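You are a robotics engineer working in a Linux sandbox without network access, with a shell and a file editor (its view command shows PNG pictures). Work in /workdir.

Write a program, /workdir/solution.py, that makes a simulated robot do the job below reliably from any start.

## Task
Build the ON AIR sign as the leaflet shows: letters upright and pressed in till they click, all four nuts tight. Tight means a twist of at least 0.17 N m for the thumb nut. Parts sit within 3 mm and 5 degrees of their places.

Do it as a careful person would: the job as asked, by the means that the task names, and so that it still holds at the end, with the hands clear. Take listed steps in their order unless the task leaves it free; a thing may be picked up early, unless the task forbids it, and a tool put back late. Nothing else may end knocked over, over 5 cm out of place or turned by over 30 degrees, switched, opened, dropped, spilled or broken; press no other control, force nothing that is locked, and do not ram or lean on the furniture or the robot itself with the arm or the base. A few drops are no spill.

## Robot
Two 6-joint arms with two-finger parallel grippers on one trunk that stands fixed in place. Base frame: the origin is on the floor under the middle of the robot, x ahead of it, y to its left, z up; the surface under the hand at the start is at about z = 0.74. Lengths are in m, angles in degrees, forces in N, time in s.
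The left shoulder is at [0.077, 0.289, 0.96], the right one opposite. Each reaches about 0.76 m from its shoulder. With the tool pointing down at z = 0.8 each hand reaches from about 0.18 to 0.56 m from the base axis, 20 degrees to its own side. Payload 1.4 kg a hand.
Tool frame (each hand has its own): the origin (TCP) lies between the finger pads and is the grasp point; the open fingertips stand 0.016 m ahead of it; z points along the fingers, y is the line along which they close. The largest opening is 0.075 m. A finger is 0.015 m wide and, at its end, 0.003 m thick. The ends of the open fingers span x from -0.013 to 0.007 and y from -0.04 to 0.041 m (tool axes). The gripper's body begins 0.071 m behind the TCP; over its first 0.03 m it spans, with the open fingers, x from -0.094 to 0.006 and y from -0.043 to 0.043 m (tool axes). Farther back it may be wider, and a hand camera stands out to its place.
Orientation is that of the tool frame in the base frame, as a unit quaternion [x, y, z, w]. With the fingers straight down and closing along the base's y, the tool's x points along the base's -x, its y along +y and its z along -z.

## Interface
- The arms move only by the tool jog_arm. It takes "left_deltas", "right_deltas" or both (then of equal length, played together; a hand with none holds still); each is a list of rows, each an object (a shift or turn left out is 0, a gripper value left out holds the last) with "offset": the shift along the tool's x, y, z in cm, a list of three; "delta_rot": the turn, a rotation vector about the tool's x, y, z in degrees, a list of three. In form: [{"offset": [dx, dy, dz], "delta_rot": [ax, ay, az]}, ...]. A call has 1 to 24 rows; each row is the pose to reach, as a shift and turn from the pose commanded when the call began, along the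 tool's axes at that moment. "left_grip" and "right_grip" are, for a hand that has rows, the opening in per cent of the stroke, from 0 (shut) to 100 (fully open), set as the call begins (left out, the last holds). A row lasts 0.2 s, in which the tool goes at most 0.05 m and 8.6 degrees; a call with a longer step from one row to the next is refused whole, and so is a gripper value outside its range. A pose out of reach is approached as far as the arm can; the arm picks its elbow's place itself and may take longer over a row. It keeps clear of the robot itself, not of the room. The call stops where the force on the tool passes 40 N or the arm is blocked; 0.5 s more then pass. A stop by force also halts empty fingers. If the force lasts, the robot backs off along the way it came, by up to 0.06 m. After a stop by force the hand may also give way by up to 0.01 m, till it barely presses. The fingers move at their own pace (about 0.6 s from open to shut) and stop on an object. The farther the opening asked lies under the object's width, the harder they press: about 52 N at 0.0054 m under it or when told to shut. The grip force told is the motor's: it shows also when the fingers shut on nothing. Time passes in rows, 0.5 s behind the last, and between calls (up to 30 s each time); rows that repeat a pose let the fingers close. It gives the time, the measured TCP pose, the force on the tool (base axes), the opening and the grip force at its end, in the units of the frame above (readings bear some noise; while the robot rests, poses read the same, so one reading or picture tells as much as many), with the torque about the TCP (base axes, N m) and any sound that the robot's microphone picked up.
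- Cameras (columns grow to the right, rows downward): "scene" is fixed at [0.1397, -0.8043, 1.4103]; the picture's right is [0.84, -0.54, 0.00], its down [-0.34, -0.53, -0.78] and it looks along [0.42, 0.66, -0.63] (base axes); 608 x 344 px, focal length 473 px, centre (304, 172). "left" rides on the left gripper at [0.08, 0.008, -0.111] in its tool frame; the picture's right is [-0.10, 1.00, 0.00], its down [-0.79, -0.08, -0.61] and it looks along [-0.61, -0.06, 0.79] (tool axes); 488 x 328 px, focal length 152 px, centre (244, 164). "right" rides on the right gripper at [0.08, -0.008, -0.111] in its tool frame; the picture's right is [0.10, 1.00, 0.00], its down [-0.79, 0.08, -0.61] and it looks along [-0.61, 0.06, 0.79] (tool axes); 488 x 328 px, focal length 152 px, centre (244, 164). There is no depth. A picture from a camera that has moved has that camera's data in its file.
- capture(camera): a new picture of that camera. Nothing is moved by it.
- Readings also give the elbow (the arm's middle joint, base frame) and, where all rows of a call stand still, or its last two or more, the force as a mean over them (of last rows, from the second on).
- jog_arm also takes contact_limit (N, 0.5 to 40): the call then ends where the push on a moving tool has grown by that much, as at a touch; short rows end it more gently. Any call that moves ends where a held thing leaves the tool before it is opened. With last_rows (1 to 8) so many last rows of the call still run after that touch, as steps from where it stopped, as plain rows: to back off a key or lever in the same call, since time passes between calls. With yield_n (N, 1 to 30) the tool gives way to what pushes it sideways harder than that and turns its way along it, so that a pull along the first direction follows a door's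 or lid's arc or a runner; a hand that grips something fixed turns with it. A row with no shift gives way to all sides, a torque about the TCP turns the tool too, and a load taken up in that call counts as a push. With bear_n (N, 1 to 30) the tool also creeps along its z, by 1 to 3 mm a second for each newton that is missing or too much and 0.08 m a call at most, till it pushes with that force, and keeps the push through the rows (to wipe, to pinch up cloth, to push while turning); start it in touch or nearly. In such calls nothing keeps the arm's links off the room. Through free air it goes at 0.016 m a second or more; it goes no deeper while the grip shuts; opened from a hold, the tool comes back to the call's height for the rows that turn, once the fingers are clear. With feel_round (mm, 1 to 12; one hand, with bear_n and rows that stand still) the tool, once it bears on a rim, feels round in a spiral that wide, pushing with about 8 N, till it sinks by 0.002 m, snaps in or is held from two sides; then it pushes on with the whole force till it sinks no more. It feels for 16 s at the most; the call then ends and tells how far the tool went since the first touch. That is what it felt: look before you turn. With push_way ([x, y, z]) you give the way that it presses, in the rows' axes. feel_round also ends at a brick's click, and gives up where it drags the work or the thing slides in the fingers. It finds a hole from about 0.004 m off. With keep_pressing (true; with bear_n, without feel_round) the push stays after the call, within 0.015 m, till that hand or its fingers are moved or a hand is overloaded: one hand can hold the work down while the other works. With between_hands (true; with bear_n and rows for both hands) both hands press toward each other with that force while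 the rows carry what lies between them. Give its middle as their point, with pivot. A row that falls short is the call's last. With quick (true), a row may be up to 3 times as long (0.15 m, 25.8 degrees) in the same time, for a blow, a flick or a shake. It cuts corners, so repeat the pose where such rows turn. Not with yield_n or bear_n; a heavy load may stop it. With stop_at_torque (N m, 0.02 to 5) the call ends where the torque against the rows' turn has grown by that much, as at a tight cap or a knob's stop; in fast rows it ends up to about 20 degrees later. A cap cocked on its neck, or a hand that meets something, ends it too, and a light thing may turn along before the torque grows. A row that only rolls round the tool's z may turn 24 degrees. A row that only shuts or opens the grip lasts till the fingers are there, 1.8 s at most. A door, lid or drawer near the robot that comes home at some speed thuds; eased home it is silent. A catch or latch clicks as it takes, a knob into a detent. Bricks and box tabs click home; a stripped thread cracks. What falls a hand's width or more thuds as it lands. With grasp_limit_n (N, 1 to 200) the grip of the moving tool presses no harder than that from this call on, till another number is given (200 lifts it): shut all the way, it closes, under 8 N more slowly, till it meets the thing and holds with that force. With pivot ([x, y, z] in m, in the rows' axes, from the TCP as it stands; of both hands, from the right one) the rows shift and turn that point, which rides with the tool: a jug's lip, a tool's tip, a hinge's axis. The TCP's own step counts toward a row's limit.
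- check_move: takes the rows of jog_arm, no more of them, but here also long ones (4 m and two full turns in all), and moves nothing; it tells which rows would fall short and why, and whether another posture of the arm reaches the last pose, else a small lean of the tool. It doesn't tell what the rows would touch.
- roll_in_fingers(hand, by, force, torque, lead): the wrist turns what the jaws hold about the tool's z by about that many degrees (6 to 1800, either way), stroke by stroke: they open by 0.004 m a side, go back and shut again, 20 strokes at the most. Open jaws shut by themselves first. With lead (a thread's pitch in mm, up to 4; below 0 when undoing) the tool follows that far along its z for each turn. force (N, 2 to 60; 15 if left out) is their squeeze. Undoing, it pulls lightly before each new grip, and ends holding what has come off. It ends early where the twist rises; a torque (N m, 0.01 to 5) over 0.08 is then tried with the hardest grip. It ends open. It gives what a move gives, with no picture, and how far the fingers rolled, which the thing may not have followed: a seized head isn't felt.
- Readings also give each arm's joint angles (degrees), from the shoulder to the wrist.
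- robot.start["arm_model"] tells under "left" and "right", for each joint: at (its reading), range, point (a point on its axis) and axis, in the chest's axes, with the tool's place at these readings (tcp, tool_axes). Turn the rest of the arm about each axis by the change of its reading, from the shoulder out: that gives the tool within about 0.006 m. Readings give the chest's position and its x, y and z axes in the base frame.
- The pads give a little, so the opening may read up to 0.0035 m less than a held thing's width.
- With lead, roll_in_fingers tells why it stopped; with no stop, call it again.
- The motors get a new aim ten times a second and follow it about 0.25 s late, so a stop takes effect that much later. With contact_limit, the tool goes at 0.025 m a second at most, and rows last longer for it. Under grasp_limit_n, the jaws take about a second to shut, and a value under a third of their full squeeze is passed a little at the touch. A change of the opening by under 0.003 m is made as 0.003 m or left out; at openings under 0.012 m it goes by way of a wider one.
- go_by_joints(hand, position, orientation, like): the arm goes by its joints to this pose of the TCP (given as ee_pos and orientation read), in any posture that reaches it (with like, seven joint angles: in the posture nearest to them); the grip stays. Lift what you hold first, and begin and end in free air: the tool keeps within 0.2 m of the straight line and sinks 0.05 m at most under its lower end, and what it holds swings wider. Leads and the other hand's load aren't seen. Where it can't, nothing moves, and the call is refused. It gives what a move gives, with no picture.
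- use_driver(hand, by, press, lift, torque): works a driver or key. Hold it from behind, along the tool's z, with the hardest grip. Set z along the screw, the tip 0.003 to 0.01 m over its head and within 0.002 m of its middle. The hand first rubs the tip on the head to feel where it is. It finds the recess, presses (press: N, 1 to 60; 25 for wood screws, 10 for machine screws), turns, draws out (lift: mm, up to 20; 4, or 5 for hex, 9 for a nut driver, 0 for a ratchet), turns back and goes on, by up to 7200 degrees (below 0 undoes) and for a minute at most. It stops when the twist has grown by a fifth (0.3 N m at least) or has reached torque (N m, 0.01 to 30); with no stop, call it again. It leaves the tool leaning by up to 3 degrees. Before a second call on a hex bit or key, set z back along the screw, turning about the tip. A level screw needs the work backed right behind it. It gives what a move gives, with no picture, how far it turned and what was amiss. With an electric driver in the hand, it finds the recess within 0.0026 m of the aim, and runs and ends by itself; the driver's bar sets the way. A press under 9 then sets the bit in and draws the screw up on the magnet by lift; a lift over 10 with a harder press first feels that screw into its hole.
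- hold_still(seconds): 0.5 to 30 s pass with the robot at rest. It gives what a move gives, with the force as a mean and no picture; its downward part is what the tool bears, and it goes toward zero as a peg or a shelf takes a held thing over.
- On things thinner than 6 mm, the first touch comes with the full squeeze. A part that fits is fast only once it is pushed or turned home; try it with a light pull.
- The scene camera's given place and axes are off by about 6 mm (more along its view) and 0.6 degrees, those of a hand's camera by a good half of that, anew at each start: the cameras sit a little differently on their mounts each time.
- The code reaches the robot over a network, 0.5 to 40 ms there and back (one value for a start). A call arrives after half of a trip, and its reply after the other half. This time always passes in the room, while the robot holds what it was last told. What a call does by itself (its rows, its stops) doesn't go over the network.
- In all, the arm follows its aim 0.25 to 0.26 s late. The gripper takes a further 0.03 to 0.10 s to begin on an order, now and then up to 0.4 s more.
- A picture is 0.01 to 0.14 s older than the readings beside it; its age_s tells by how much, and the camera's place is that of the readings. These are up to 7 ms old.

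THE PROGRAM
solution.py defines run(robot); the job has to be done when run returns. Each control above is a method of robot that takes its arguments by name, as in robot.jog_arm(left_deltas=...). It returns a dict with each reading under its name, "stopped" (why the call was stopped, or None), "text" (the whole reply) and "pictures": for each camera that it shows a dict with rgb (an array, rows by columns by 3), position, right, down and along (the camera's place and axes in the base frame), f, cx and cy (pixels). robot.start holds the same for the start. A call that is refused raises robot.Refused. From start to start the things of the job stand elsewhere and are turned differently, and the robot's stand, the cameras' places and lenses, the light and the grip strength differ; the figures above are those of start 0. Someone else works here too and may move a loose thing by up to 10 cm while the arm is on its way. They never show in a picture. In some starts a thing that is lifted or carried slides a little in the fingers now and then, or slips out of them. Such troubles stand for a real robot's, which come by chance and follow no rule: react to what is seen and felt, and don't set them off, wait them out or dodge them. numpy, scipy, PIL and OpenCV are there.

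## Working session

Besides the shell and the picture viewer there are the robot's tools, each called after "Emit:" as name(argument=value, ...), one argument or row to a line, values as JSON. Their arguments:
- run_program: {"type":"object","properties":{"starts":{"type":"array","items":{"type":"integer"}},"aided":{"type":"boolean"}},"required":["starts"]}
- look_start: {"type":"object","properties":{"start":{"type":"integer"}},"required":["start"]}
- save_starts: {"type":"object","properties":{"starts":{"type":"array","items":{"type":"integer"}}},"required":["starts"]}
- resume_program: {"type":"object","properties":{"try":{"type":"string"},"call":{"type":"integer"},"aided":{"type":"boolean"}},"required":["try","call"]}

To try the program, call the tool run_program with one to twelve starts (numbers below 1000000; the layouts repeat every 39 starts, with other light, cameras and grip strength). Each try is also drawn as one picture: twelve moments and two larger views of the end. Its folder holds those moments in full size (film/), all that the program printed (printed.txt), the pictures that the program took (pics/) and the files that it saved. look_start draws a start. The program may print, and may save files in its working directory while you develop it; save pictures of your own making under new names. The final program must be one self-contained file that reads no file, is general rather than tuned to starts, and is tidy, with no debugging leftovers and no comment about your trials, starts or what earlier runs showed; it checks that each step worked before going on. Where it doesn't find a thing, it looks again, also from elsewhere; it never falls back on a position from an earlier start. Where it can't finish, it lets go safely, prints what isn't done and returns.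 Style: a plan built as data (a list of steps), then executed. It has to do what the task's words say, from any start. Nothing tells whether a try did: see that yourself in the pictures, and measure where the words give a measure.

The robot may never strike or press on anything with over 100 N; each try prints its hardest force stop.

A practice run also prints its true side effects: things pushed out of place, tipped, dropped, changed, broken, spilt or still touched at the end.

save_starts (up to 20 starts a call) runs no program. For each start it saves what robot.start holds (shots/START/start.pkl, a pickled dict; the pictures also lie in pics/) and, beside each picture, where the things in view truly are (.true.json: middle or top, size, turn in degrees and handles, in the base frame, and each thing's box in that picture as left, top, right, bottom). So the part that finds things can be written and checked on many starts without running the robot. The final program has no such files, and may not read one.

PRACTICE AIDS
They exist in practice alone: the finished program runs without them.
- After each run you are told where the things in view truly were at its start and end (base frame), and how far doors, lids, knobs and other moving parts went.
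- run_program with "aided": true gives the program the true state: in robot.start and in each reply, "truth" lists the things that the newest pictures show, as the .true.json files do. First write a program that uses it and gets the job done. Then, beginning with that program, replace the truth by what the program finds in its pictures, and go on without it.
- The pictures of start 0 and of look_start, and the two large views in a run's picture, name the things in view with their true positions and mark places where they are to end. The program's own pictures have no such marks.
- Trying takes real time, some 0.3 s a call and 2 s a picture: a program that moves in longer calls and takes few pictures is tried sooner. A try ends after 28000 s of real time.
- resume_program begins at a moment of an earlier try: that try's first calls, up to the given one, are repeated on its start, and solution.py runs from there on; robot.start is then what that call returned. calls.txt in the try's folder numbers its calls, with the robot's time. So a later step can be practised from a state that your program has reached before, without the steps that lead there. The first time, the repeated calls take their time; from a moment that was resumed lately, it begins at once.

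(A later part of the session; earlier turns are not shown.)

```bash
cd /workdir && cat src/a_geometry.py src/b_vision.py
```

```text
"""Builds the ON AIR sign: five letter tiles, four sleeves, the clear cover, four thumb nuts.

The hand cameras first calibrate both arms on the sign case and find the parts. Each part is then
picked, measured in the fingers, set on its place by sight and feel, and checked.
Poses are 4 x 4 matrices in the base frame; lengths are in metres and angles in degrees.
"""
import functools
import itertools
from dataclasses import dataclass

import cv2
import numpy as np
from scipy import ndimage, spatial, special
from scipy.spatial.transform import Rotation

# ---------------------------------------------------------------------------------------------
# Poses
# ---------------------------------------------------------------------------------------------

X, Y, Z = 0, 1, 2


def turn(axis, degrees):
    """The pose (or poses) turned about one of the axes."""
    angle = np.radians(degrees)
    pose = np.zeros(np.shape(angle) + (4, 4))
    i, j = (axis + 1) % 3, (axis + 2) % 3
    pose[..., axis, axis] = pose[..., 3, 3] = 1.0
    pose[..., i, i] = pose[..., j, j] = np.cos(angle)
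    pose[..., j, i], pose[..., i, j] = np.sin(angle), -np.sin(angle)
    return pose


def shift(x=0.0, y=0.0, z=0.0):
    pose = np.eye(4)
    pose[:3, 3] = x, y, z
    return pose


def frame(rotation, position):
    pose = shift(*position)
    pose[:3, :3] = rotation
    return pose


def small_motion(step):
    """The pose for three shifts followed by a rotation vector in degrees."""
    return frame(Rotation.from_rotvec(step[3:], degrees=True).as_matrix(), step[:3])


def as_step(pose):
    """The inverse of small_motion, for one pose or several."""
    rotation = Rotation.from_matrix(pose[..., :3, :3]).as_rotvec(degrees=True)
    return np.concatenate([pose[..., :3, 3], rotation], axis=-1)


def inverse(pose):
    return np.linalg.inv(pose)


def carry(pose, points):
    """Points given in the frame of a pose (or of several), in the outer frame."""
    return np.asarray(points) @ np.swapaxes(pose[..., :3, :3], -1, -2) + (
        pose[..., None, :3, 3] if pose.ndim > 2 else pose[:3, 3])


def place_of(pose):
    return pose[..., :3, 3]


def yaw_of(pose):
    return np.degrees(np.arctan2(pose[1, 0], pose[0, 0]))


def lean_of(pose):
    """How far the z axis of a pose (or of several) leans from the vertical."""
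    return np.degrees(np.arccos(np.clip(pose[..., 2, 2], -1, 1)))


def wrapped(degrees, period=360.0):
    return (degrees + period / 2) % period - period / 2


def norm(vectors):
    return np.linalg.norm(vectors, axis=-1)


def flat_gap(a, b):
    """The distance between two poses, seen from above."""
    return norm(a[:2, 3] - b[:2, 3])


def between(a, b, count):
    """Poses in even steps from a (left out) to b."""
    step = as_step(inverse(a) @ b)
    return np.array([a @ small_motion(step * (i + 1) / count) for i in range(count)])


def box_corners(low, high):
    return np.array(list(itertools.product(*zip(low, high))), float)


def circle(radius, z, count=24):
    angle = np.linspace(0, 2 * np.pi, count, endpoint=False)
    return np.c_[radius * np.cos(angle), radius * np.sin(angle), np.full(count, z)]


def along(line, spacing):
    """Points about `spacing` apart on a polyline, and the line's direction at each."""
    points, directions = [], []
    for a, b in zip(line[:-1], line[1:]):
        count = max(1, round(norm(b - a) / spacing))
        points.append(a + np.outer((np.arange(count) + 0.5) / count, b - a))
        directions.append(np.tile((b - a) / norm(b - a), (count, 1)))
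    return np.vstack(points), np.vstack(directions)


# ---------------------------------------------------------------------------------------------
# The kit. Each part's origin is under its middle; x runs along the words, y up the letters.
# ---------------------------------------------------------------------------------------------

TABLE, TABLE_EDGE = 0.74, 0.175
CASE_TOP = 0.022
CASE = box_corners((-0.180, -0.054, 0.0043), (0.180, 0.054, CASE_TOP))
POCKET_FLOOR = 0.018
POCKETS = {"O": -0.116, "N": -0.064, "A": 0.012, "I": 0.064, "R": 0.116}
PADS = np.array([(x, y, 0.0181) for x in (-0.00836, 0.00836) for y in (-0.0132, 0.0132)])
PAD_WIDTH = 0.008
STUDS = [(x, y) for x in (-0.162, 0.162) for y in (0.036, -0.036)]
STUD_TOP = 0.057
STUD_RADIUS = 0.003
THREAD_START, THREAD_PITCH = 0.052, 0.001

TILE_HEIGHT = 0.014
TILE = box_corners((-0.021, -0.026, 0), (0.021, 0.026, TILE_HEIGHT))
TUBE_HEIGHT = 0.0169
TUBE_WIDTH = 0.0052
STROKES_MM = {
    "O": [[(12 * np.cos(a), 18 * np.sin(a)) for a in np.linspace(0, 2 * np.pi, 25)]],
    "N": [[(-11, -18), (-11, 18), (11, -18), (11, 18)]],
    "A": [[(-13, -18), (0, 18), (13, -18)], [(-8.5, -6), (8.5, -6)]],
    "I": [[(0, -18), (0, 18)], [(-8, 18), (8, 18)], [(-8, -18), (8, -18)]],
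    "R": [[(-11, -18), (-11, 18), (2, 18), (8, 15.5), (11, 9), (8, 2), (2, -1), (-11, -1)],
          [(-1, -1), (11, -18)]],
}
STROKES = {letter: [np.c_[np.array(line) / 1000, np.full(len(line), TUBE_HEIGHT)] for line in lines]
           for letter, lines in STROKES_MM.items()}
SAME_UPSIDE_DOWN = "ONI"
LETTER_COLOURS = {"O": (0.95, 0.37, 0.37), "N": (1.05, 0.65, 0.35), "A": (1.12, 1.03, 0.42),
                  "I": (0.43, 0.87, 0.52), "R": (0.40, 0.68, 1.09)}
BRASS = (1.0, 0.65, 0.15)


@dataclass(frozen=True)
class Ring:
    """A round part with a bore; below `waist` it narrows to a collar."""
    radius: float
    height: float
    bore: float
    waist: float = 0.0


RINGS = {"sleeve": Ring(0.009, 0.020, 0.0035), "nut": Ring(0.0123, 0.015, 0.003, 0.004)}

COVER_THICKNESS = 0.005
COVER_WEIGHT = 2.3
COVER = box_corners((-0.180, -0.054, -COVER_THICKNESS / 2), (0.180, 0.054, COVER_THICKNESS / 2))
PANE = box_corners((-0.1755, -0.0495, COVER_THICKNESS / 2), (0.1755, 0.0495, COVER_THICKNESS / 2))[::2]
BORDER = [box_corners((*low, COVER[0, 2]), (*high, COVER[-1, 2])) * (sign, sign, 1) for sign in (-1, 1)
          for low, high in (((-0.18, 0.049), (0.18, 0.054)), ((0.175, -0.054), (0.18, 0.054)))]
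COVER_IN_STAND = shift(z=0.062) @ turn(X, -90)
COVER_SEAT = CASE_TOP + RINGS["sleeve"].height
NUT_SEAT = 0.046
STAND = box_corners((-0.102, -0.028, 0), (0.102, 0.028, 0.024))

# ---------------------------------------------------------------------------------------------
# The arms as built. Joints: base, shoulder, elbow, wrist pitch, wrist yaw, wrist roll.
# ---------------------------------------------------------------------------------------------

SIDES = {"left": 1.0, "right": -1.0}
UPPER_ARM, FOREARM, WRIST, HAND = (0, 0, 0.264), (0.245, 0, 0.06), (0, 0, -0.074), (-0.044, 0, -0.1663)
JOINT_LOW = np.array([-100.0, -88, 19, -88, 2, -118])
JOINT_HIGH = np.array([100.0, 118, 175, 88, 178, 118])
DOWN = turn(Y, 180)
STROKE = 0.075


def foot_of(side):
    return np.array([0.06, 0.3 * side, 0.96])


def forward(side, joints):
    """The tool pose, and the places of shoulder, elbow, wrist pitch and wrist yaw."""
    q = np.moveaxis(np.asarray(joints, float), -1, 0)
    shoulder = shift(*foot_of(side)) @ turn(Z, -side * q[0]) @ shift(0.02)
    elbow = shoulder @ turn(Y, q[1]) @ shift(*UPPER_ARM)
    pitch = elbow @ turn(Y, q[2] - 90) @ shift(*FOREARM)
    yaw = pitch @ turn(Y, q[3] - 90) @ shift(*WRIST)
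    tool = yaw @ turn(X, side * (q[4] - 90)) @ turn(Z, side * q[5]) @ shift(*HAND) @ DOWN
    return tool, np.stack([place_of(link) for link in (shoulder, elbow, pitch, yaw)], axis=-2)


def backward(side, tool):
    """The joint angles for a tool pose (or several); NaN where it is out of reach."""
    wrist = tool @ DOWN @ inverse(shift(*HAND))
    x, y, z = np.moveaxis(place_of(wrist) - foot_of(side), -1, 0)
    heading = np.degrees(np.arctan2(y, x))
    local = turn(Z, -heading) @ wrist
    yaw = np.arcsin(np.clip(-local[..., 1, 2], -1, 1))
    pitch = np.arctan2(local[..., 0, 2], local[..., 2, 2])
    roll = np.arctan2(local[..., 1, 0], local[..., 1, 1])
    out, up = np.hypot(x, y) - 0.02 - WRIST[2] * np.sin(pitch), z - WRIST[2] * np.cos(pitch)
    upper, fore = norm(UPPER_ARM), norm(FOREARM)
    cosine = (out ** 2 + up ** 2 - upper ** 2 - fore ** 2) / (2 * upper * fore)
    bend = np.arccos(np.where(np.abs(cosine) < 1, cosine, np.nan))
    shoulder = np.degrees(np.arctan2(out, up) - np.arctan2(fore * np.sin(bend), upper + fore * cosine))
    elbow = np.degrees(bend + np.arctan2(FOREARM[2], FOREARM[0]))
    return np.stack([-side * heading, shoulder, elbow, np.degrees(pitch) - shoulder - elbow + 180,
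                     90 + side * np.degrees(yaw), side * np.degrees(roll)], axis=-1)


def joint_room(joints):
    """Degrees left to the nearest joint limit; negative where a pose cannot be reached."""
    room = np.minimum(joints - JOINT_LOW, JOINT_HIGH - joints).min(axis=-1)
    return np.nan_to_num(room, nan=-99.0)


def strain(joints):
    """How awkward postures are; infinite where they cannot be taken."""
    room = joint_room(joints)
    cost = np.clip(10 - room, 0, 10) * 0.3 + np.clip(45 - joints[..., 2], 0, 30) * 0.1 + np.abs(joints[..., 5]) / 200
    return np.where(room > 2, cost, np.inf)


def gravity_load(side, joints):
    """The torque of the arm's own weight on each joint, roughly."""
    tool, links = forward(side, joints)
    shoulder, elbow, pitch, yaw = np.moveaxis(links, -2, 0)
    middles = [(shoulder + elbow) / 2, (elbow + pitch) / 2, (pitch + yaw) / 2, yaw + 0.06 * tool[..., :3, 2]]
    weights = [11.8, 9.8, 3.9, 8.8]
    heading = turn(Z, -side * np.asarray(joints)[..., 0])
    outward, across = heading[..., :3, 0], heading[..., :3, 1]
    load = np.zeros(np.shape(joints))
    for joint, pivot in enumerate((shoulder, elbow, pitch)):
        lever = sum(w * (middle - pivot) for w, middle in zip(weights[joint:], middles[joint:]))
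        load[..., joint + 1] = (lever * outward).sum(-1)
    yaw_axis = np.cross(across, (pitch - yaw) / norm(WRIST))
    load[..., 4] = side * (np.cross(middles[3] - yaw, (0, 0, -weights[3])) * yaw_axis).sum(-1)
    return load


def camera_mount(side):
    """Where the hand camera is meant to sit in the tool frame."""
    right, down, ahead = (-0.0973 * side, 0.9953, 0), (-0.787, -0.0768 * side, -0.6122), (-0.6094, -0.0598 * side, 0.7906)
    return frame(Rotation.from_matrix(np.array([right, down, ahead]).T).as_matrix(), (0.0803, 0.0079 * side, -0.1106))


# A finger's outline in the tool frame, with y counted outward from its gripping face.
FINGER_FRONT = np.array([(5.9, 3.5, 10), (6.2, 4.7, 2), (5.2, 7.4, -9), (6.5, 8.9, -17), (6.0, 14.5, -29),
                         (6.0, 20.8, -44)]) / 1000
FINGER_BACK = np.array([(-6.3, 0.2, 14), (-11.7, 0.2, 8), (-18.4, 0.2, 0), (-29.4, 1.0, -12),
                        (-39.8, 1.7, -23.5)]) / 1000
FINGER = np.array([(-8, 0, 17), (5, 0, 17), (-8, 3, 17), (5, 3, 17), (6, 22, -43), (6, 26, -71), (6, 0, -71),
                   (-94, 0, -71), (-94, 26, -71)]) / 1000
GRIPPER_BODY = box_corners((-0.094, -0.043, -0.101), (0.007, 0.043, -0.060))


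def on_finger(points, sign, opening):
    """Points of a finger's outline in the tool frame, for the finger on one side."""
    return (points + (0, opening / 2, 0)) * (1, sign, 1)


# ---------------------------------------------------------------------------------------------
# Pictures, and fitting the outline of a known thing to them
# ---------------------------------------------------------------------------------------------

class View:
    """A hand camera's picture, white-balanced on the table, and the pose it was taken from."""

    def __init__(self, picture, camera, tool, opening, joints=None, slack=0.0):
        self.camera, self.tool, self.opening, self.joints, self.slack = camera, tool, opening, joints, slack
        self.focus = picture["f"]
        self.centre = np.array([picture["cx"], picture["cy"]]) - 0.5
        raw = np.asarray(picture["rgb"], np.float32)
        self.height, self.width = raw.shape[:2]
        self.gripper = np.zeros(raw.shape[:2], np.uint8)
        for shape in [on_finger(FINGER, sign, opening) for sign in (-1, 1)] + [GRIPPER_BODY]:
            self.blot(self.gripper, carry(tool, shape))
        self.rgb = raw / self.table_colour(raw)
        self.grey = self.rgb.mean(axis=2)

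    def table_colour(self, raw):
        grid = np.mgrid[0.2:0.72:0.01, -0.6:0.6:0.01, TABLE:TABLE + 0.001].reshape(3, -1).T
        pixels = self.project(grid)
        pixels = pixels[self.sees(pixels, self.gripper)]
        colours = self.sample(raw, pixels) if len(pixels) > 30 else raw[::4, ::4].reshape(-1, 3)
        low, high = np.percentile(colours.min(axis=1), (60, 90))
        bright = (colours.min(axis=1) >= low) & (colours.min(axis=1) <= high)
        return np.maximum(np.median(colours[bright], axis=0), 40).astype(np.float32)

    def project(self, points):
        local = (np.asarray(points) - place_of(self.camera)) @ self.camera[:3, :3]
        depth = local[..., 2:]
        pixels = np.clip(local[..., :2] / np.maximum(depth, 1e-4) * self.focus, -1e4, 1e4) + self.centre
        return np.where(depth > 0.01, pixels, -1e4)

    def on_plane(self, pixel, z):
        ray = self.camera[:3, :3] @ np.append((pixel - self.centre) / self.focus, 1)
        return place_of(self.camera) + ray * (z - self.camera[2, 3]) / ray[2]

    def window(self, points):
        """The pixels of a box round some points, and their lines of sight."""
        outer = self.project(points).clip(-50, (self.width + 50, self.height + 50))
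        pixels = np.stack(np.meshgrid(*(np.arange(int(a) - 1, int(b) + 3) for a, b in zip(outer.min(axis=0), outer.max(axis=0)))), axis=-1)
        rays = np.dstack([(pixels - self.centre) / self.focus, np.ones(pixels.shape[:2])]) @ self.camera[:3, :3].T
        return pixels, rays / norm(rays)[..., None]

    def sees(self, pixels, hidden, border=2):
        column, row = np.moveaxis(np.rint(pixels).astype(int), -1, 0)
        inside = (column >= border) & (column < self.width - border) & (row >= border) & (row < self.height - border)
        return inside & (hidden[row.clip(0, self.height - 1), column.clip(0, self.width - 1)] == 0)

    def sharpness(self, point):
        """Pixels per millimetre on a level surface at a point, in the worse direction."""
        pixels = self.project(point + np.array([(0, 0, 0), (1e-3, 0, 0), (0, 1e-3, 0)]))
        return np.linalg.svd(pixels[1:] - pixels[0], compute_uv=False)[1]

    def blot(self, mask, corners, border=2):
        """Marks a convex thing in a mask."""
        pixels = self.project(corners)
        if pixels.min() > -5e3:
            hull = cv2.convexHull(np.rint(pixels).astype(np.int32))
            cv2.fillConvexPoly(mask, hull, 1)
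            cv2.polylines(mask, [hull], True, 1, 2 * border + 1)

    def hiding(self, shapes):
        """The mask of what the gripper and these convex things hide."""
        mask = self.gripper.copy()
        for corners in shapes:
            self.blot(mask, corners)
        return mask

    @staticmethod
    def sample(image, pixels):
        flat = pixels.reshape(-1, 2).astype(np.float32)
< truncated lines 346-511 >
...ers @ np.linalg.lstsq(layers, slopes, rcond=None)[0]
        weighted = slopes.T / (error ** 2 + 2 * error.var() + 1e-4) / 3
        pull = weighted @ error - prior @ as_step(inverse(start) @ pose)
        pose = pose @ small_motion(np.linalg.solve(weighted @ slopes + prior, pull))
    return pose if shares[0] > 0.25 and error.var() < 0.16 * shown.var() else None


@dataclass
class Painting:
    """A ring's fitted pose, the colours of its bore, top and wall and of the ground round it, how much
    that ground varies, and the share of the contrast that is left unexplained."""
    pose: np.ndarray
    bore: np.ndarray
    top: np.ndarray
    wall: np.ndarray
    ground: np.ndarray
    clutter: float
    unexplained: float


def fit_ring(view, kind, start, sigma, hidden, margin=0.005):
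    """Shifts a ring until a few shaded colours best explain the pixels within `margin` of it. `sigma` is
    how far it may be off along its own axes. Returns None where it is hidden."""
    ring, offset = RINGS[kind], np.zeros(3)
    if not view.sees(view.project(carry(start, (0, 0, ring.height))), hidden):
        return None
    pixels, rays = view.window(carry(start, np.vstack([circle(ring.radius + 0.009, z, 8) for z in (0, ring.height)])))
    eye, rays = carry(inverse(start), place_of(view.camera)), rays @ start[:3, :3]
    visible, picture = view.sees(pixels, hidden), view.sample(view.rgb, pixels)

    def within(radius, distance):
        return special.ndtr((radius - distance) / (0.8 * np.hypot(*np.gradient(distance)) + 1e-9))

    def layers_at(at):
        top, foot = ((eye - at)[:2] + rays[..., :2] * (z - (eye - at)[2]) / rays[..., 2:] for z in (ring.height, ring.waist))
        down = foot - top
        nearest = norm(top + down * np.clip(-(top * down).sum(-1) / ((down ** 2).sum(-1) + 1e-12), 0, 1)[..., None])
        bore, face, body = within(ring.bore, norm(top)), within(ring.radius, norm(top)), within(ring.radius, nearest)
        near = within(ring.radius + margin, nearest if margin > 0 else norm(top)) > 0.3
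        return np.dstack([bore, face - bore, (body - face).clip(0), 1 - body]), near, (top + foot) / 2 / ring.radius

    def shaded(layers, spots, sectors):
        return np.hstack([layers, 0.5 * spots * layers[:, 1:2], sectors * layers[:, 3:]])

    def best_colours(layers, rgb):
        return np.linalg.solve(layers.T @ layers + 0.1 * np.eye(layers.shape[1]), layers.T @ rgb)

    for _ in range(6):
        layers, near, spots = layers_at(offset)
        use = near & visible
        if use.sum() < max(0.4 * near.sum(), 12):
            return None
        mean, spots = picture[use].mean(axis=0), spots[use]
        sectors = special.softmax(spots / norm(spots)[:, None] @ circle(12, 0, 10)[:, :2].T, axis=1) - 0.1
        rgb, layers = picture[use] - mean, shaded(layers[use], spots, sectors)
        colours = best_colours(layers, rgb)
        error = (rgb - layers @ colours).ravel()
        slopes = np.array([((shaded(layers_at(offset + step)[0][use], spots, sectors) - layers) @ colours).ravel()
                           for step in 1e-4 * np.eye(3)]) / 1e-4
        weighted = slopes / (error ** 2 + 2 * error.var() + 1e-4) / 3
        prior = 1 / np.broadcast_to(sigma, 3) ** 2
        offset = offset + np.linalg.solve(weighted @ slopes.T + np.diag(prior), weighted @ error - prior * offset)
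    contrast = rgb - sectors @ best_colours(sectors, rgb)
    return Painting(start @ shift(*offset), *(mean + colours[:4]), colours[6:].std(), error.var() / contrast.var())


def is_ring(kind, painting, expected=False):
    """Whether a painting shows a ring of this kind. Less will do where one is expected, and the floor
    may show beside one that stands near the table's edge."""
    if painting is None or painting.ground.mean() < 0.3 or saturation_of(painting.ground) > 0.17 + 0.1 * expected:
        return False
    top, clutter = painting.top, painting.clutter * (painting.pose[0, 3] > TABLE_EDGE + 0.05)
    doubt = painting.unexplained + (-0.15 if expected else clutter)
    if kind == "nut":
        vivid = np.ptp(top) > 0.16 and saturation_of(top) > 0.1 + 2 * saturation_of(painting.ground) * (not expected)
        glaring = top.min() > 0.95 and top[:2].min() > top[2] + 0.08
        return doubt < 0.55 and (vivid and 32 < hue_of(top) < 80 or glaring)
    pale = top.mean() > 0.25 and saturation_of(top) < 0.33 + 0.1 * expected and saturation_of(painting.wall) < 0.3
    return pale and doubt - clutter < 0.27 and doubt + 0.5 * max(painting.bore.mean() / top.mean(), 0.1) < 0.55


def ring_on_stud(kind, stud, view, case):
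    """Whether a stud carries a ring; None if the view does not tell."""
    height, image, least = (CASE_TOP, view.grey, 0.33) if kind == "sleeve" else (NUT_SEAT + 0.013, view.colour(BRASS), 0.12)
    points = carry(case @ shift(*STUDS[stud]), circle(0.0065, height))
    pixels = view.project(points)
    pixels = pixels[view.sees(pixels, view.gripper)]
    if len(pixels) < len(points) / 2 or view.sharpness(points[0]) < 0.33:
        return None
    return bool(np.median(view.sample(image, pixels)) > least)


def fit_case(view, start, covariance, letters, others, reaches, covered=False):
    """The first group of marks is the case's outline. One for each pocket follows: its gold pads, or
    its tile if it is among `letters`. `others` are the corners of things that may hide them."""
    darkness, gold, hidden = -view.grey, view.rgb[..., 0].copy(), view.hiding(others)
    crossing = np.repeat(np.eye(3)[:2], len(PADS), axis=0)
    tubes = {letter: letter_marks(view, letter, hidden, (POCKETS[letter], 0, POCKET_FLOOR), 0.06 if covered else 0.15)
             for letter in letters}

    def marks_at(pose, reach):
        tiles = [carry(pose @ shift(POCKETS[letter], 0, POCKET_FLOOR), TILE) for letter in letters]
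        behind = view.hiding(others + tiles)
        marks = [outline(view, pose, CASE, darkness, behind, 0.008, contrast=0.2, noise=0.7)]
        for letter, x in POCKETS.items() if reach <= 4 else ():
            pads = Marks(np.tile(PADS + (x, 0, 0), (2, 1)), crossing, gold, behind, PAD_WIDTH, noise=0.15)
            marks.append(tubes.get(letter, pads))
        return marks

    return fit_pose(view, marks_at, start, covariance, reaches)


class Plan:
    """A view redrawn from above on a level plane; rows run along x and columns along y."""

    def __init__(self, view, z, cell, low=(0.12, -0.72), high=(0.88, 0.72)):
        self.view, self.z, self.cell, self.low = view, z, cell, np.array(low)
        x, y = np.meshgrid(*(np.arange(a, b, cell, np.float32) for a, b in zip(low, high)), indexing="ij")
        self.pixels = view.project(np.stack([x, y, np.full_like(x, z)], axis=-1)).astype(np.float32)
        self.seen = view.sees(self.pixels, view.gripper)

    def draw(self, image):
        return cv2.remap(image, self.pixels, None, cv2.INTER_LINEAR, borderMode=cv2.BORDER_REPLICATE)

    def pose(self, index, yaw=0.0):
        """The pose on the table under a cell."""
        return shift(*(self.low + self.cell * np.array(index)), TABLE) @ turn(Z, yaw)


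def stencil(reach, cell, yaw=0.0):
    """The cells of a square round a thing's middle, as x and y in the thing's turned frame."""
    steps = np.arange(-round(reach / cell), round(reach / cell) + 1) * cell
    x, y = np.meshgrid(steps, steps, indexing="ij")
    c, s = np.cos(np.radians(yaw)), np.sin(np.radians(yaw))
    return c * x + s * y, c * y - s * x


def mean_under(image, mask):
    """The mean of an image under a mask, for every place of the mask."""
    return cv2.filter2D(image, -1, (mask / mask.sum()).astype(np.float32), borderType=cv2.BORDER_CONSTANT)


def find_case(view, doubt, letters=""):
    """Searches a picture for the case, a dark oblong with bright table round it. `doubt` is how far
    the camera's pose may be off, as a share of its worst."""
    plan = Plan(view, TABLE + CASE_TOP / 2, 0.006)
    dark = (np.clip((0.55 - plan.draw(view.grey)) / 0.15, -1, 1) * plan.seen).astype(np.float32)
    guesses = []
    for yaw, scale in itertools.product(range(0, 180, 5), (1 - 0.12 * doubt, 1, 1 + 0.12 * doubt)):
        x, y = stencil(0.24, plan.cell, yaw)
        outside = np.maximum(np.abs(x) - CASE[-1, 0] * scale, np.abs(y) - CASE[-1, 1] * scale)
        score = mean_under(dark, outside < 0) - mean_under(dark, (outside > 0.006) & (outside < 0.03))
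        index = np.unravel_index(score.argmax(), score.shape)
        guesses.append((score.max(), plan.pose(index, yaw)))
    pose = max(guesses, key=lambda guess: guess[0])[1]
    covariance = spread((0.02, 0.02, 0.001 + 0.03 * doubt), (0.3 + 4 * doubt, 0.3 + 4 * doubt, 5))
    fits = [fit_case(view, pose @ turn(Z, flip), covariance, letters, [], (12, 8, 5, 3, 2, 1.5)) for flip in (0, 180)]
    worse, better = sorted(fits, key=lambda fit: fit.agreed[1:].sum())
    return better if better.agreed[1:].sum() >= max(14, worse.agreed[1:].sum() + 6) and better.share() > 0.6 else None


def hue_of(rgb):
    red, green, blue = np.moveaxis(np.asarray(rgb), -1, 0)
    return np.degrees(np.arctan2(np.sqrt(3) * (green - blue), 2 * red - green - blue))


def saturation_of(rgb):
    return np.ptp(rgb) / max(np.max(rgb), 0.05)


def peaks(score, least, spacing, most):
    """The cells of the highest local maxima."""
    top = (score > least) & (score >= cv2.dilate(score, np.ones((2 * spacing + 1,) * 2, np.uint8)))
    return np.argwhere(top)[np.argsort(-score[top])[:most]]


@functools.lru_cache(None)
def letter_stencil(letter, cell, yaw):
    x, y = stencil(0.024, cell, yaw)
    strokes = np.vstack([along(line, 0.001)[0] for line in STROKES[letter]])
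    gap = np.hypot(x[..., None] - strokes[:, 0], y[..., None] - strokes[:, 1]).min(axis=-1)
    return np.exp(-0.5 * (gap / (0.55 * TUBE_WIDTH)) ** 2).astype(np.float32)


def find_tiles(view, letters, hidden, astray=False):
    """The tiles of these letters clear of `hidden`, as (letter, pose) pairs: those that lie flat on the
    table, or those astray, which may lie higher and aslant."""
    level, covariance = (0.015, spread(0.015, 12)) if astray else (0.0, spread((0.004, 0.004, 0.001), (0.3, 0.3, 8)))
    plan, found = Plan(view, TABLE + level + TUBE_HEIGHT, 0.002), []
    rgb, disc = plan.draw(view.rgb), np.hypot(*stencil(0.024, plan.cell)) < 0.024
    hue, vivid = hue_of(rgb), view.sees(plan.pixels, hidden) & (np.ptp(rgb, axis=2) > 0.16)
    dark = mean_under((rgb.min(axis=2) < 0.42).astype(np.float32), disc)
    for letter in letters:
        own = vivid & (np.abs(wrapped(hue - hue_of(LETTER_COLOURS[letter]))) < (40 if letter in "IR" else 16))
        share = cv2.GaussianBlur(mean_under(own.astype(np.float32), disc), (0, 0), 2)
        around = mean_under(own.astype(np.float32), np.abs(np.hypot(*stencil(0.05, plan.cell)) - 0.042) < 0.007)
        colour = np.pad(plan.draw(view.colour(LETTER_COLOURS[letter])), 20)
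        for row, column in peaks((share - 2 * around) * (dark > 0.25), 0.08, 12, 4):
            matches = np.array([cv2.matchTemplate(colour[row + 3:row + 38, column + 3:column + 38],
                                                  letter_stencil(letter, plan.cell, yaw), cv2.TM_CCOEFF_NORMED)
                                for yaw in range(0, 360, 10)])
            turns, down, across = np.unravel_index(matches.argmax(), matches.shape)
            guess = shift(z=level) @ plan.pose((row + down - 5, column + across - 5), 10 * turns)
            pose = fit_tile(view, letter, guess, covariance, hidden) if matches.max() > 0.5 and view.sharpness(place_of(guess)) > 0.22 else None
            if pose is not None:
                found.append((letter, pose))
                break
    return found


def find_rings(view, kind, hidden, expected=()):
    """The rings of a kind that stand on the table clear of `hidden`, as (kind, pose) pairs. `expected` are
    the poses at which some were last seen."""
    ring, found = RINGS[kind], []
    plan = Plan(view, TABLE + ring.height, 0.0015, (TABLE_EDGE - 0.02, -0.68), (0.86, 0.68))
    radius = np.hypot(*stencil(0.024, plan.cell))
    bright = mean_under((plan.draw(view.rgb).min(axis=2) > 0.4) + np.float32(0.5) * ~plan.seen, radius > 0.016)
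    clear, light, near = view.sees(plan.pixels, hidden), plan.draw(view.grey), np.hypot(*stencil(0.009, plan.cell))
    sectors = [(near > 0.005) & (near < 0.009) & (stencil(0.009, plan.cell, yaw)[0] > 0.005) for yaw in range(0, 360, 60)]
    bored = np.min([mean_under(light, sector) for sector in sectors], axis=0) - mean_under(light, near < 0.002)
    if kind == "nut":
        brass = plan.draw(view.colour(BRASS)).clip(0, 0.5)
        brassy = mean_under(brass, (radius > ring.bore) & (radius < ring.radius)) - mean_under(brass, radius > 0.018)
        spots = np.vstack([peaks(bored * clear * (brassy > 0.05), 0.05, 8, 10), peaks(brassy * clear, 0.1, 8, 20)])
    else:
        spots = peaks(bored * clear, 0.03, 8, 30)
    guesses = [(plan.pose(index), False) for index in spots if bright[tuple(index)] > 0.25] + [(pose, True) for pose in expected]
    for pose, known in guesses:
        rim = view.project(carry(pose, circle(ring.radius + 0.003, ring.height, 8)))
        fresh = all(flat_gap(pose, other) > 1.5 * ring.radius for _, other in found)
        if fresh and view.sharpness(place_of(pose)) > (0.4 if known else 0.22) and view.sees(rim, 0 * hidden).all():
            painting = fit_ring(view, kind, pose, (0.003, 0.003, 1e-5), hidden)
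            if is_ring(kind, painting, known) and all(flat_gap(painting.pose, other) > 1.5 * ring.radius for _, other in found):
                found.append((kind, painting.pose))
    return found


def fit_cover(view, corners, start, covariance, others, reaches):
    """Fits the cover by its outline against the table, or by its pane against its white border."""
    shade, hidden = -view.rgb[..., 0], view.hiding(others)
    return fit_pose(view, lambda pose, reach: [outline(view, pose, corners, shade, hidden, 0.008, contrast=0.07)],
                    start, covariance, reaches)


def find_stand(views):
    """The pose of the stand, from where the views agree on an upright sheet of the cover's tint."""
    layers = []
    for height in (0.025, 0.05, 0.075, 0.1, 0.135):
        plans = [Plan(view, TABLE + height, 0.005) for view in views]
        votes = sum(np.clip(plan.draw(plan.view.tint()) / 0.4, 0, 1) * plan.seen for plan in plans)
        layers.append((votes / (sum(plan.seen for plan in plans) + 0.5)).astype(np.float32))
    sheet, guesses = np.mean(layers[:-1], axis=0) + np.min(layers[:-1], axis=0) - layers[-1], []
    for yaw in range(0, 180, 3):
        x, y = np.abs(stencil(0.22, plans[0].cell, yaw))
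        score = mean_under(sheet, (y < 0.004) & (x < 0.18)) - 0.4 * mean_under(sheet, (y < 0.004) & (np.abs(x - 0.2) < 0.02))
        guesses.append((score.max(), plans[0].pose(np.unravel_index(score.argmax(), score.shape), yaw)))
    score, pose = max(guesses, key=lambda guess: guess[0])
    return pose if score > 0.35 else None
```

```bash
cd /workdir && sed -n 72,245p src/b_vision.py
```

```text
    @staticmethod
    def sample(image, pixels):
        flat = pixels.reshape(-1, 2).astype(np.float32)
        rows = np.resize(flat, (len(flat) // 1024 + 1, 1024, 2))
        values = cv2.remap(image, rows, None, cv2.INTER_CUBIC, borderMode=cv2.BORDER_REPLICATE)
        return values.reshape((-1,) + image.shape[2:])[:len(flat)].reshape(pixels.shape[:-1] + image.shape[2:])

    def colour(self, rgb):
        """How strongly each pixel shows a colour; greys give zero."""
        direction = np.array(rgb, np.float32) - np.mean(rgb, dtype=np.float32)
        return self.rgb @ (direction / (direction @ direction))

    def tint(self):
        """The pale blue-green cast that the cover gives to what lies behind it."""
        red, green, blue = np.moveaxis(self.rgb, -1, 0)
        return (green - red) / (green + red + 0.2) * 10 * (np.abs(blue - green) < 0.1)


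@dataclass
class Marks:
    """Points on lines of a thing, in its own frame. A line of no width is an edge that is bright on
    the right of its direction; one with a width is a bright stripe, flat or round like a tube."""
    points: np.ndarray
    directions: np.ndarray
    image: np.ndarray
    hidden: np.ndarray
    width: float = 0.0
    contrast: float = 0.15
    noise: float = 0.5
    round: bool = False


def outline(view, pose, corners, image, hidden, spacing, **options):
    """Marks round the silhouette of a convex thing that is brighter than what lies behind it."""
    order = cv2.convexHull(view.project(carry(pose, corners)).astype(np.float32), returnPoints=False).ravel()
    return Marks(*along(corners[np.append(order, order[0])], spacing), image, hidden, **options)


def letter_marks(view, letter, hidden, offset=(0, 0, 0), contrast=0.15):
    """Marks along a letter's tubes, clear of where they meet."""
    lines = [along(line, 0.003) for line in STROKES[letter]]
    points, directions = (np.vstack(part) for part in zip(*lines))
    offsets = points[None] - points[:, None]
    across = norm(np.cross(offsets, directions[:, None]))
    alone = ~((norm(offsets) < 1.4 * TUBE_WIDTH) & (across > 0.5 * TUBE_WIDTH)).any(axis=1)
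    return Marks(points[alone] + offset, directions[alone], view.colour(LETTER_COLOURS[letter]), hidden,
                 TUBE_WIDTH, contrast, round=True)


def measure(view, pose, marks, reach):
    """Looks across each mark for its line. Returns the marks' points that are in view, their normals
    in the picture, where along the normal the line lies, and whether one was there."""
    points = carry(pose, marks.points)
    directions = marks.directions @ pose[:3, :3].T
    pixels = view.project(points)
    tangents = view.project(points + 1e-3 * directions) - pixels
    tangents /= norm(tangents)[:, None] + 1e-9
    normals = tangents[:, ::-1] * (-1, 1)
    sideways = np.cross(directions, place_of(view.camera) - points if marks.round else pose[:3, 2])
    sideways *= marks.width / 2 / (norm(sideways)[:, None] + 1e-9)
    half = np.abs(((view.project(points + sideways) - pixels) * normals).sum(axis=1))
    keep = np.ones(len(points), bool)
    for sign in (-1, 0, 1):
        keep &= view.sees(pixels + sign * normals * (half + 1)[:, None], marks.hidden)
    pixels, tangents, normals, half = pixels[keep], tangents[keep], normals[keep], half[keep]
    steps = np.arange(-2 * reach - 1, 2 * reach + 2) / 2

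    def slope(offset):
        distances = (steps + offset[:, None])[..., None, None] * normals[:, None, None]
        strip = pixels[:, None, None] + distances + np.array([-0.7, 0, 0.7])[:, None] * tangents[:, None, None]
        return sum(weight * view.sample(marks.image, strip + gap * normals[:, None, None]).mean(axis=2)
                   for gap, weight in ((-1.3, -0.5), (-0.6, -0.5), (0.6, 0.5), (1.3, 0.5)))

    if not keep.any():
        return marks.points[keep], normals, np.zeros(0), np.zeros(0, bool)
    half = np.maximum(half, 0.9) if marks.width else half
    response = (slope(-half) - slope(half)) / 2 if marks.width else slope(half)
    best = (response * np.exp(-0.5 * (steps / (1.2 * reach)) ** 2))[:, 1:-1].argmax(axis=1) + 1
    rows = np.arange(len(best))
    for _ in range(2):
        best = (best + np.argmax([response[rows, best + k] for k in (-1, 0, 1)], axis=0) - 1).clip(1, len(steps) - 2)
    before, peak, after = (response[rows, best + k] for k in (-1, 0, 1))
    offset = steps[best] + 0.25 * (after - before) / np.maximum(2 * peak - before - after, 1e-6)
    found = (peak > marks.contrast) & (peak >= before) & (peak >= after)
    return marks.points[keep], normals, (pixels * normals).sum(axis=1) + np.where(found, offset, 0), found


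@dataclass
class Fit:
    """A fitted pose, what the picture tells of it (in its own axes), and per group of marks how many
    were in view and how many of those agree."""
    pose: np.ndarray
    information: np.ndarray
    seen: np.ndarray
    agreed: np.ndarray

    def share(self, groups=slice(None)):
        return self.agreed[groups].sum() / max(self.seen[groups].sum(), 1)


def spread(shift_sigma, turn_sigma):
    """The covariance of a pose from standard deviations along and about its axes."""
    return np.diag(np.r_[np.broadcast_to(shift_sigma, 3), np.broadcast_to(turn_sigma, 3)] ** 2.0)


def fit_pose(view, marks_at, start, covariance, reaches=(4, 2, 1.5)):
    """Moves a thing from its expected pose until its marks lie on the lines in the picture."""
    pose, prior = start, inverse(covariance)
    probes = np.array([1e-5] * 3 + [1e-2] * 3)
    for reach in reaches:
        groups = marks_at(pose, reach)
        measured = [measure(view, pose, marks, reach) for marks in groups]
        points, normals, targets, found = (np.concatenate(part) for part in zip(*measured))
        group = np.repeat(np.arange(len(groups)), [len(part[0]) for part in measured])
        noise = np.array([marks.noise for marks in groups])[group]

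        def errors(at):
            return targets - (view.project(carry(at, points)) * normals).sum(axis=1)

        for scale in (reach, reach / 2, reach / 4, reach / 4):
            error = errors(pose)
            slopes = np.array([error - errors(pose @ small_motion(step)) for step in np.diag(probes)]).T / probes
            weights = found / noise ** 2 / (1 + (error / max(scale, 0.4)) ** 2) ** 2
            information = slopes.T @ (slopes * weights[:, None])
            pull = slopes.T @ (weights * error) - prior @ as_step(inverse(start) @ pose)
            pose = pose @ small_motion(np.linalg.solve(information + prior, pull))
    agreed = found & (np.abs(errors(pose)) < 0.8)
    return Fit(pose, information, np.bincount(group, minlength=len(groups)),
               np.bincount(group[agreed], minlength=len(groups)))


def fit_fingers(view, covariance):
    """Where the fingers truly are, as seen by their own camera."""
    nothing = np.zeros_like(view.gripper)
    marks = []
    for sign in (-1, 1):
        for line, way in ((FINGER_FRONT, -sign), (FINGER_BACK, sign)):
            marks.append(Marks(*along(on_finger(line, sign, view.opening)[::way], 0.003), view.grey, nothing))
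    return fit_pose(view, lambda pose, reach: marks, view.tool, covariance, (8, 4, 2, 1.5))


def fit_tile(view, letter, start, covariance, hidden, blurs=(1.5, 0.7, 0, 0, 0)):
    """Moves a tile until its letter, drawn as round tubes, best explains the picture's colour. Returns
    its pose, or None where the picture does not show that letter."""
    pixels, rays = view.window(carry(start, TILE * (1.2, 1.2, 1.5)))
    beads = np.vstack([along(line, 0.0008)[0] for line in STROKES[letter]] + STROKES[letter])
    seen, colour = view.sees(pixels, hidden), view.sample(view.colour(LETTER_COLOURS[letter]), pixels)
    pose, prior, probes = start, inverse(covariance), np.array([1e-4] * 3 + [0.2] * 3)
    pixel = norm(place_of(start - view.camera)) * np.sqrt(norm(np.cross(rays[0, 1] - rays[0, 0], rays[1, 0] - rays[0, 0])))

    def gaps_at(at):
        offsets = carry(at, beads) - place_of(view.camera)
        return np.sqrt((norm(offsets) ** 2 - (rays @ offsets.T) ** 2).min(axis=-1).clip(0))

    def drawn(gaps, blur):
        return cv2.GaussianBlur(np.clip((TUBE_WIDTH / 2 - gaps) / pixel + 0.5, 0, 1), (0, 0), np.hypot(blur, 0.8))

    for blur in blurs:
        gaps = gaps_at(pose)
        tubes, use = drawn(gaps, blur), seen & (gaps < TUBE_WIDTH + (1 + blur) * pixel)
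        if tubes[use].sum() < max(0.5 * tubes.sum(), 8):
            return None
        shown = (cv2.GaussianBlur(colour, (0, 0), blur) if blur else colour)[use]
        shading = tubes[..., None] * (pixels - np.average(pixels[use], axis=0, weights=tubes[use]))
        layers = np.dstack([tubes, shading, drawn(gaps - 0.3 * pixel, blur) - tubes, drawn(gaps, blur + 0.5) - tubes, seen])[use]
        shares = np.linalg.lstsq(layers, shown, rcond=None)[0]
        error = shown - layers @ shares
        slopes = shares[0] * np.array([(drawn(gaps_at(pose @ small_motion(step)), blur) - tubes)[use] for step in np.diag(probes)]).T / probes
        slopes -= layers @ np.linalg.lstsq(layers, slopes, rcond=None)[0]
        weighted = slopes.T / (error ** 2 + 2 * error.var() + 1e-4) / 3
        pull = weighted @ error - prior @ as_step(inverse(start) @ pose)
        pose = pose @ small_motion(np.linalg.solve(weighted @ slopes + prior, pull))
    return pose if shares[0] > 0.25 and error.var() < 0.16 * shown.var() else None
```

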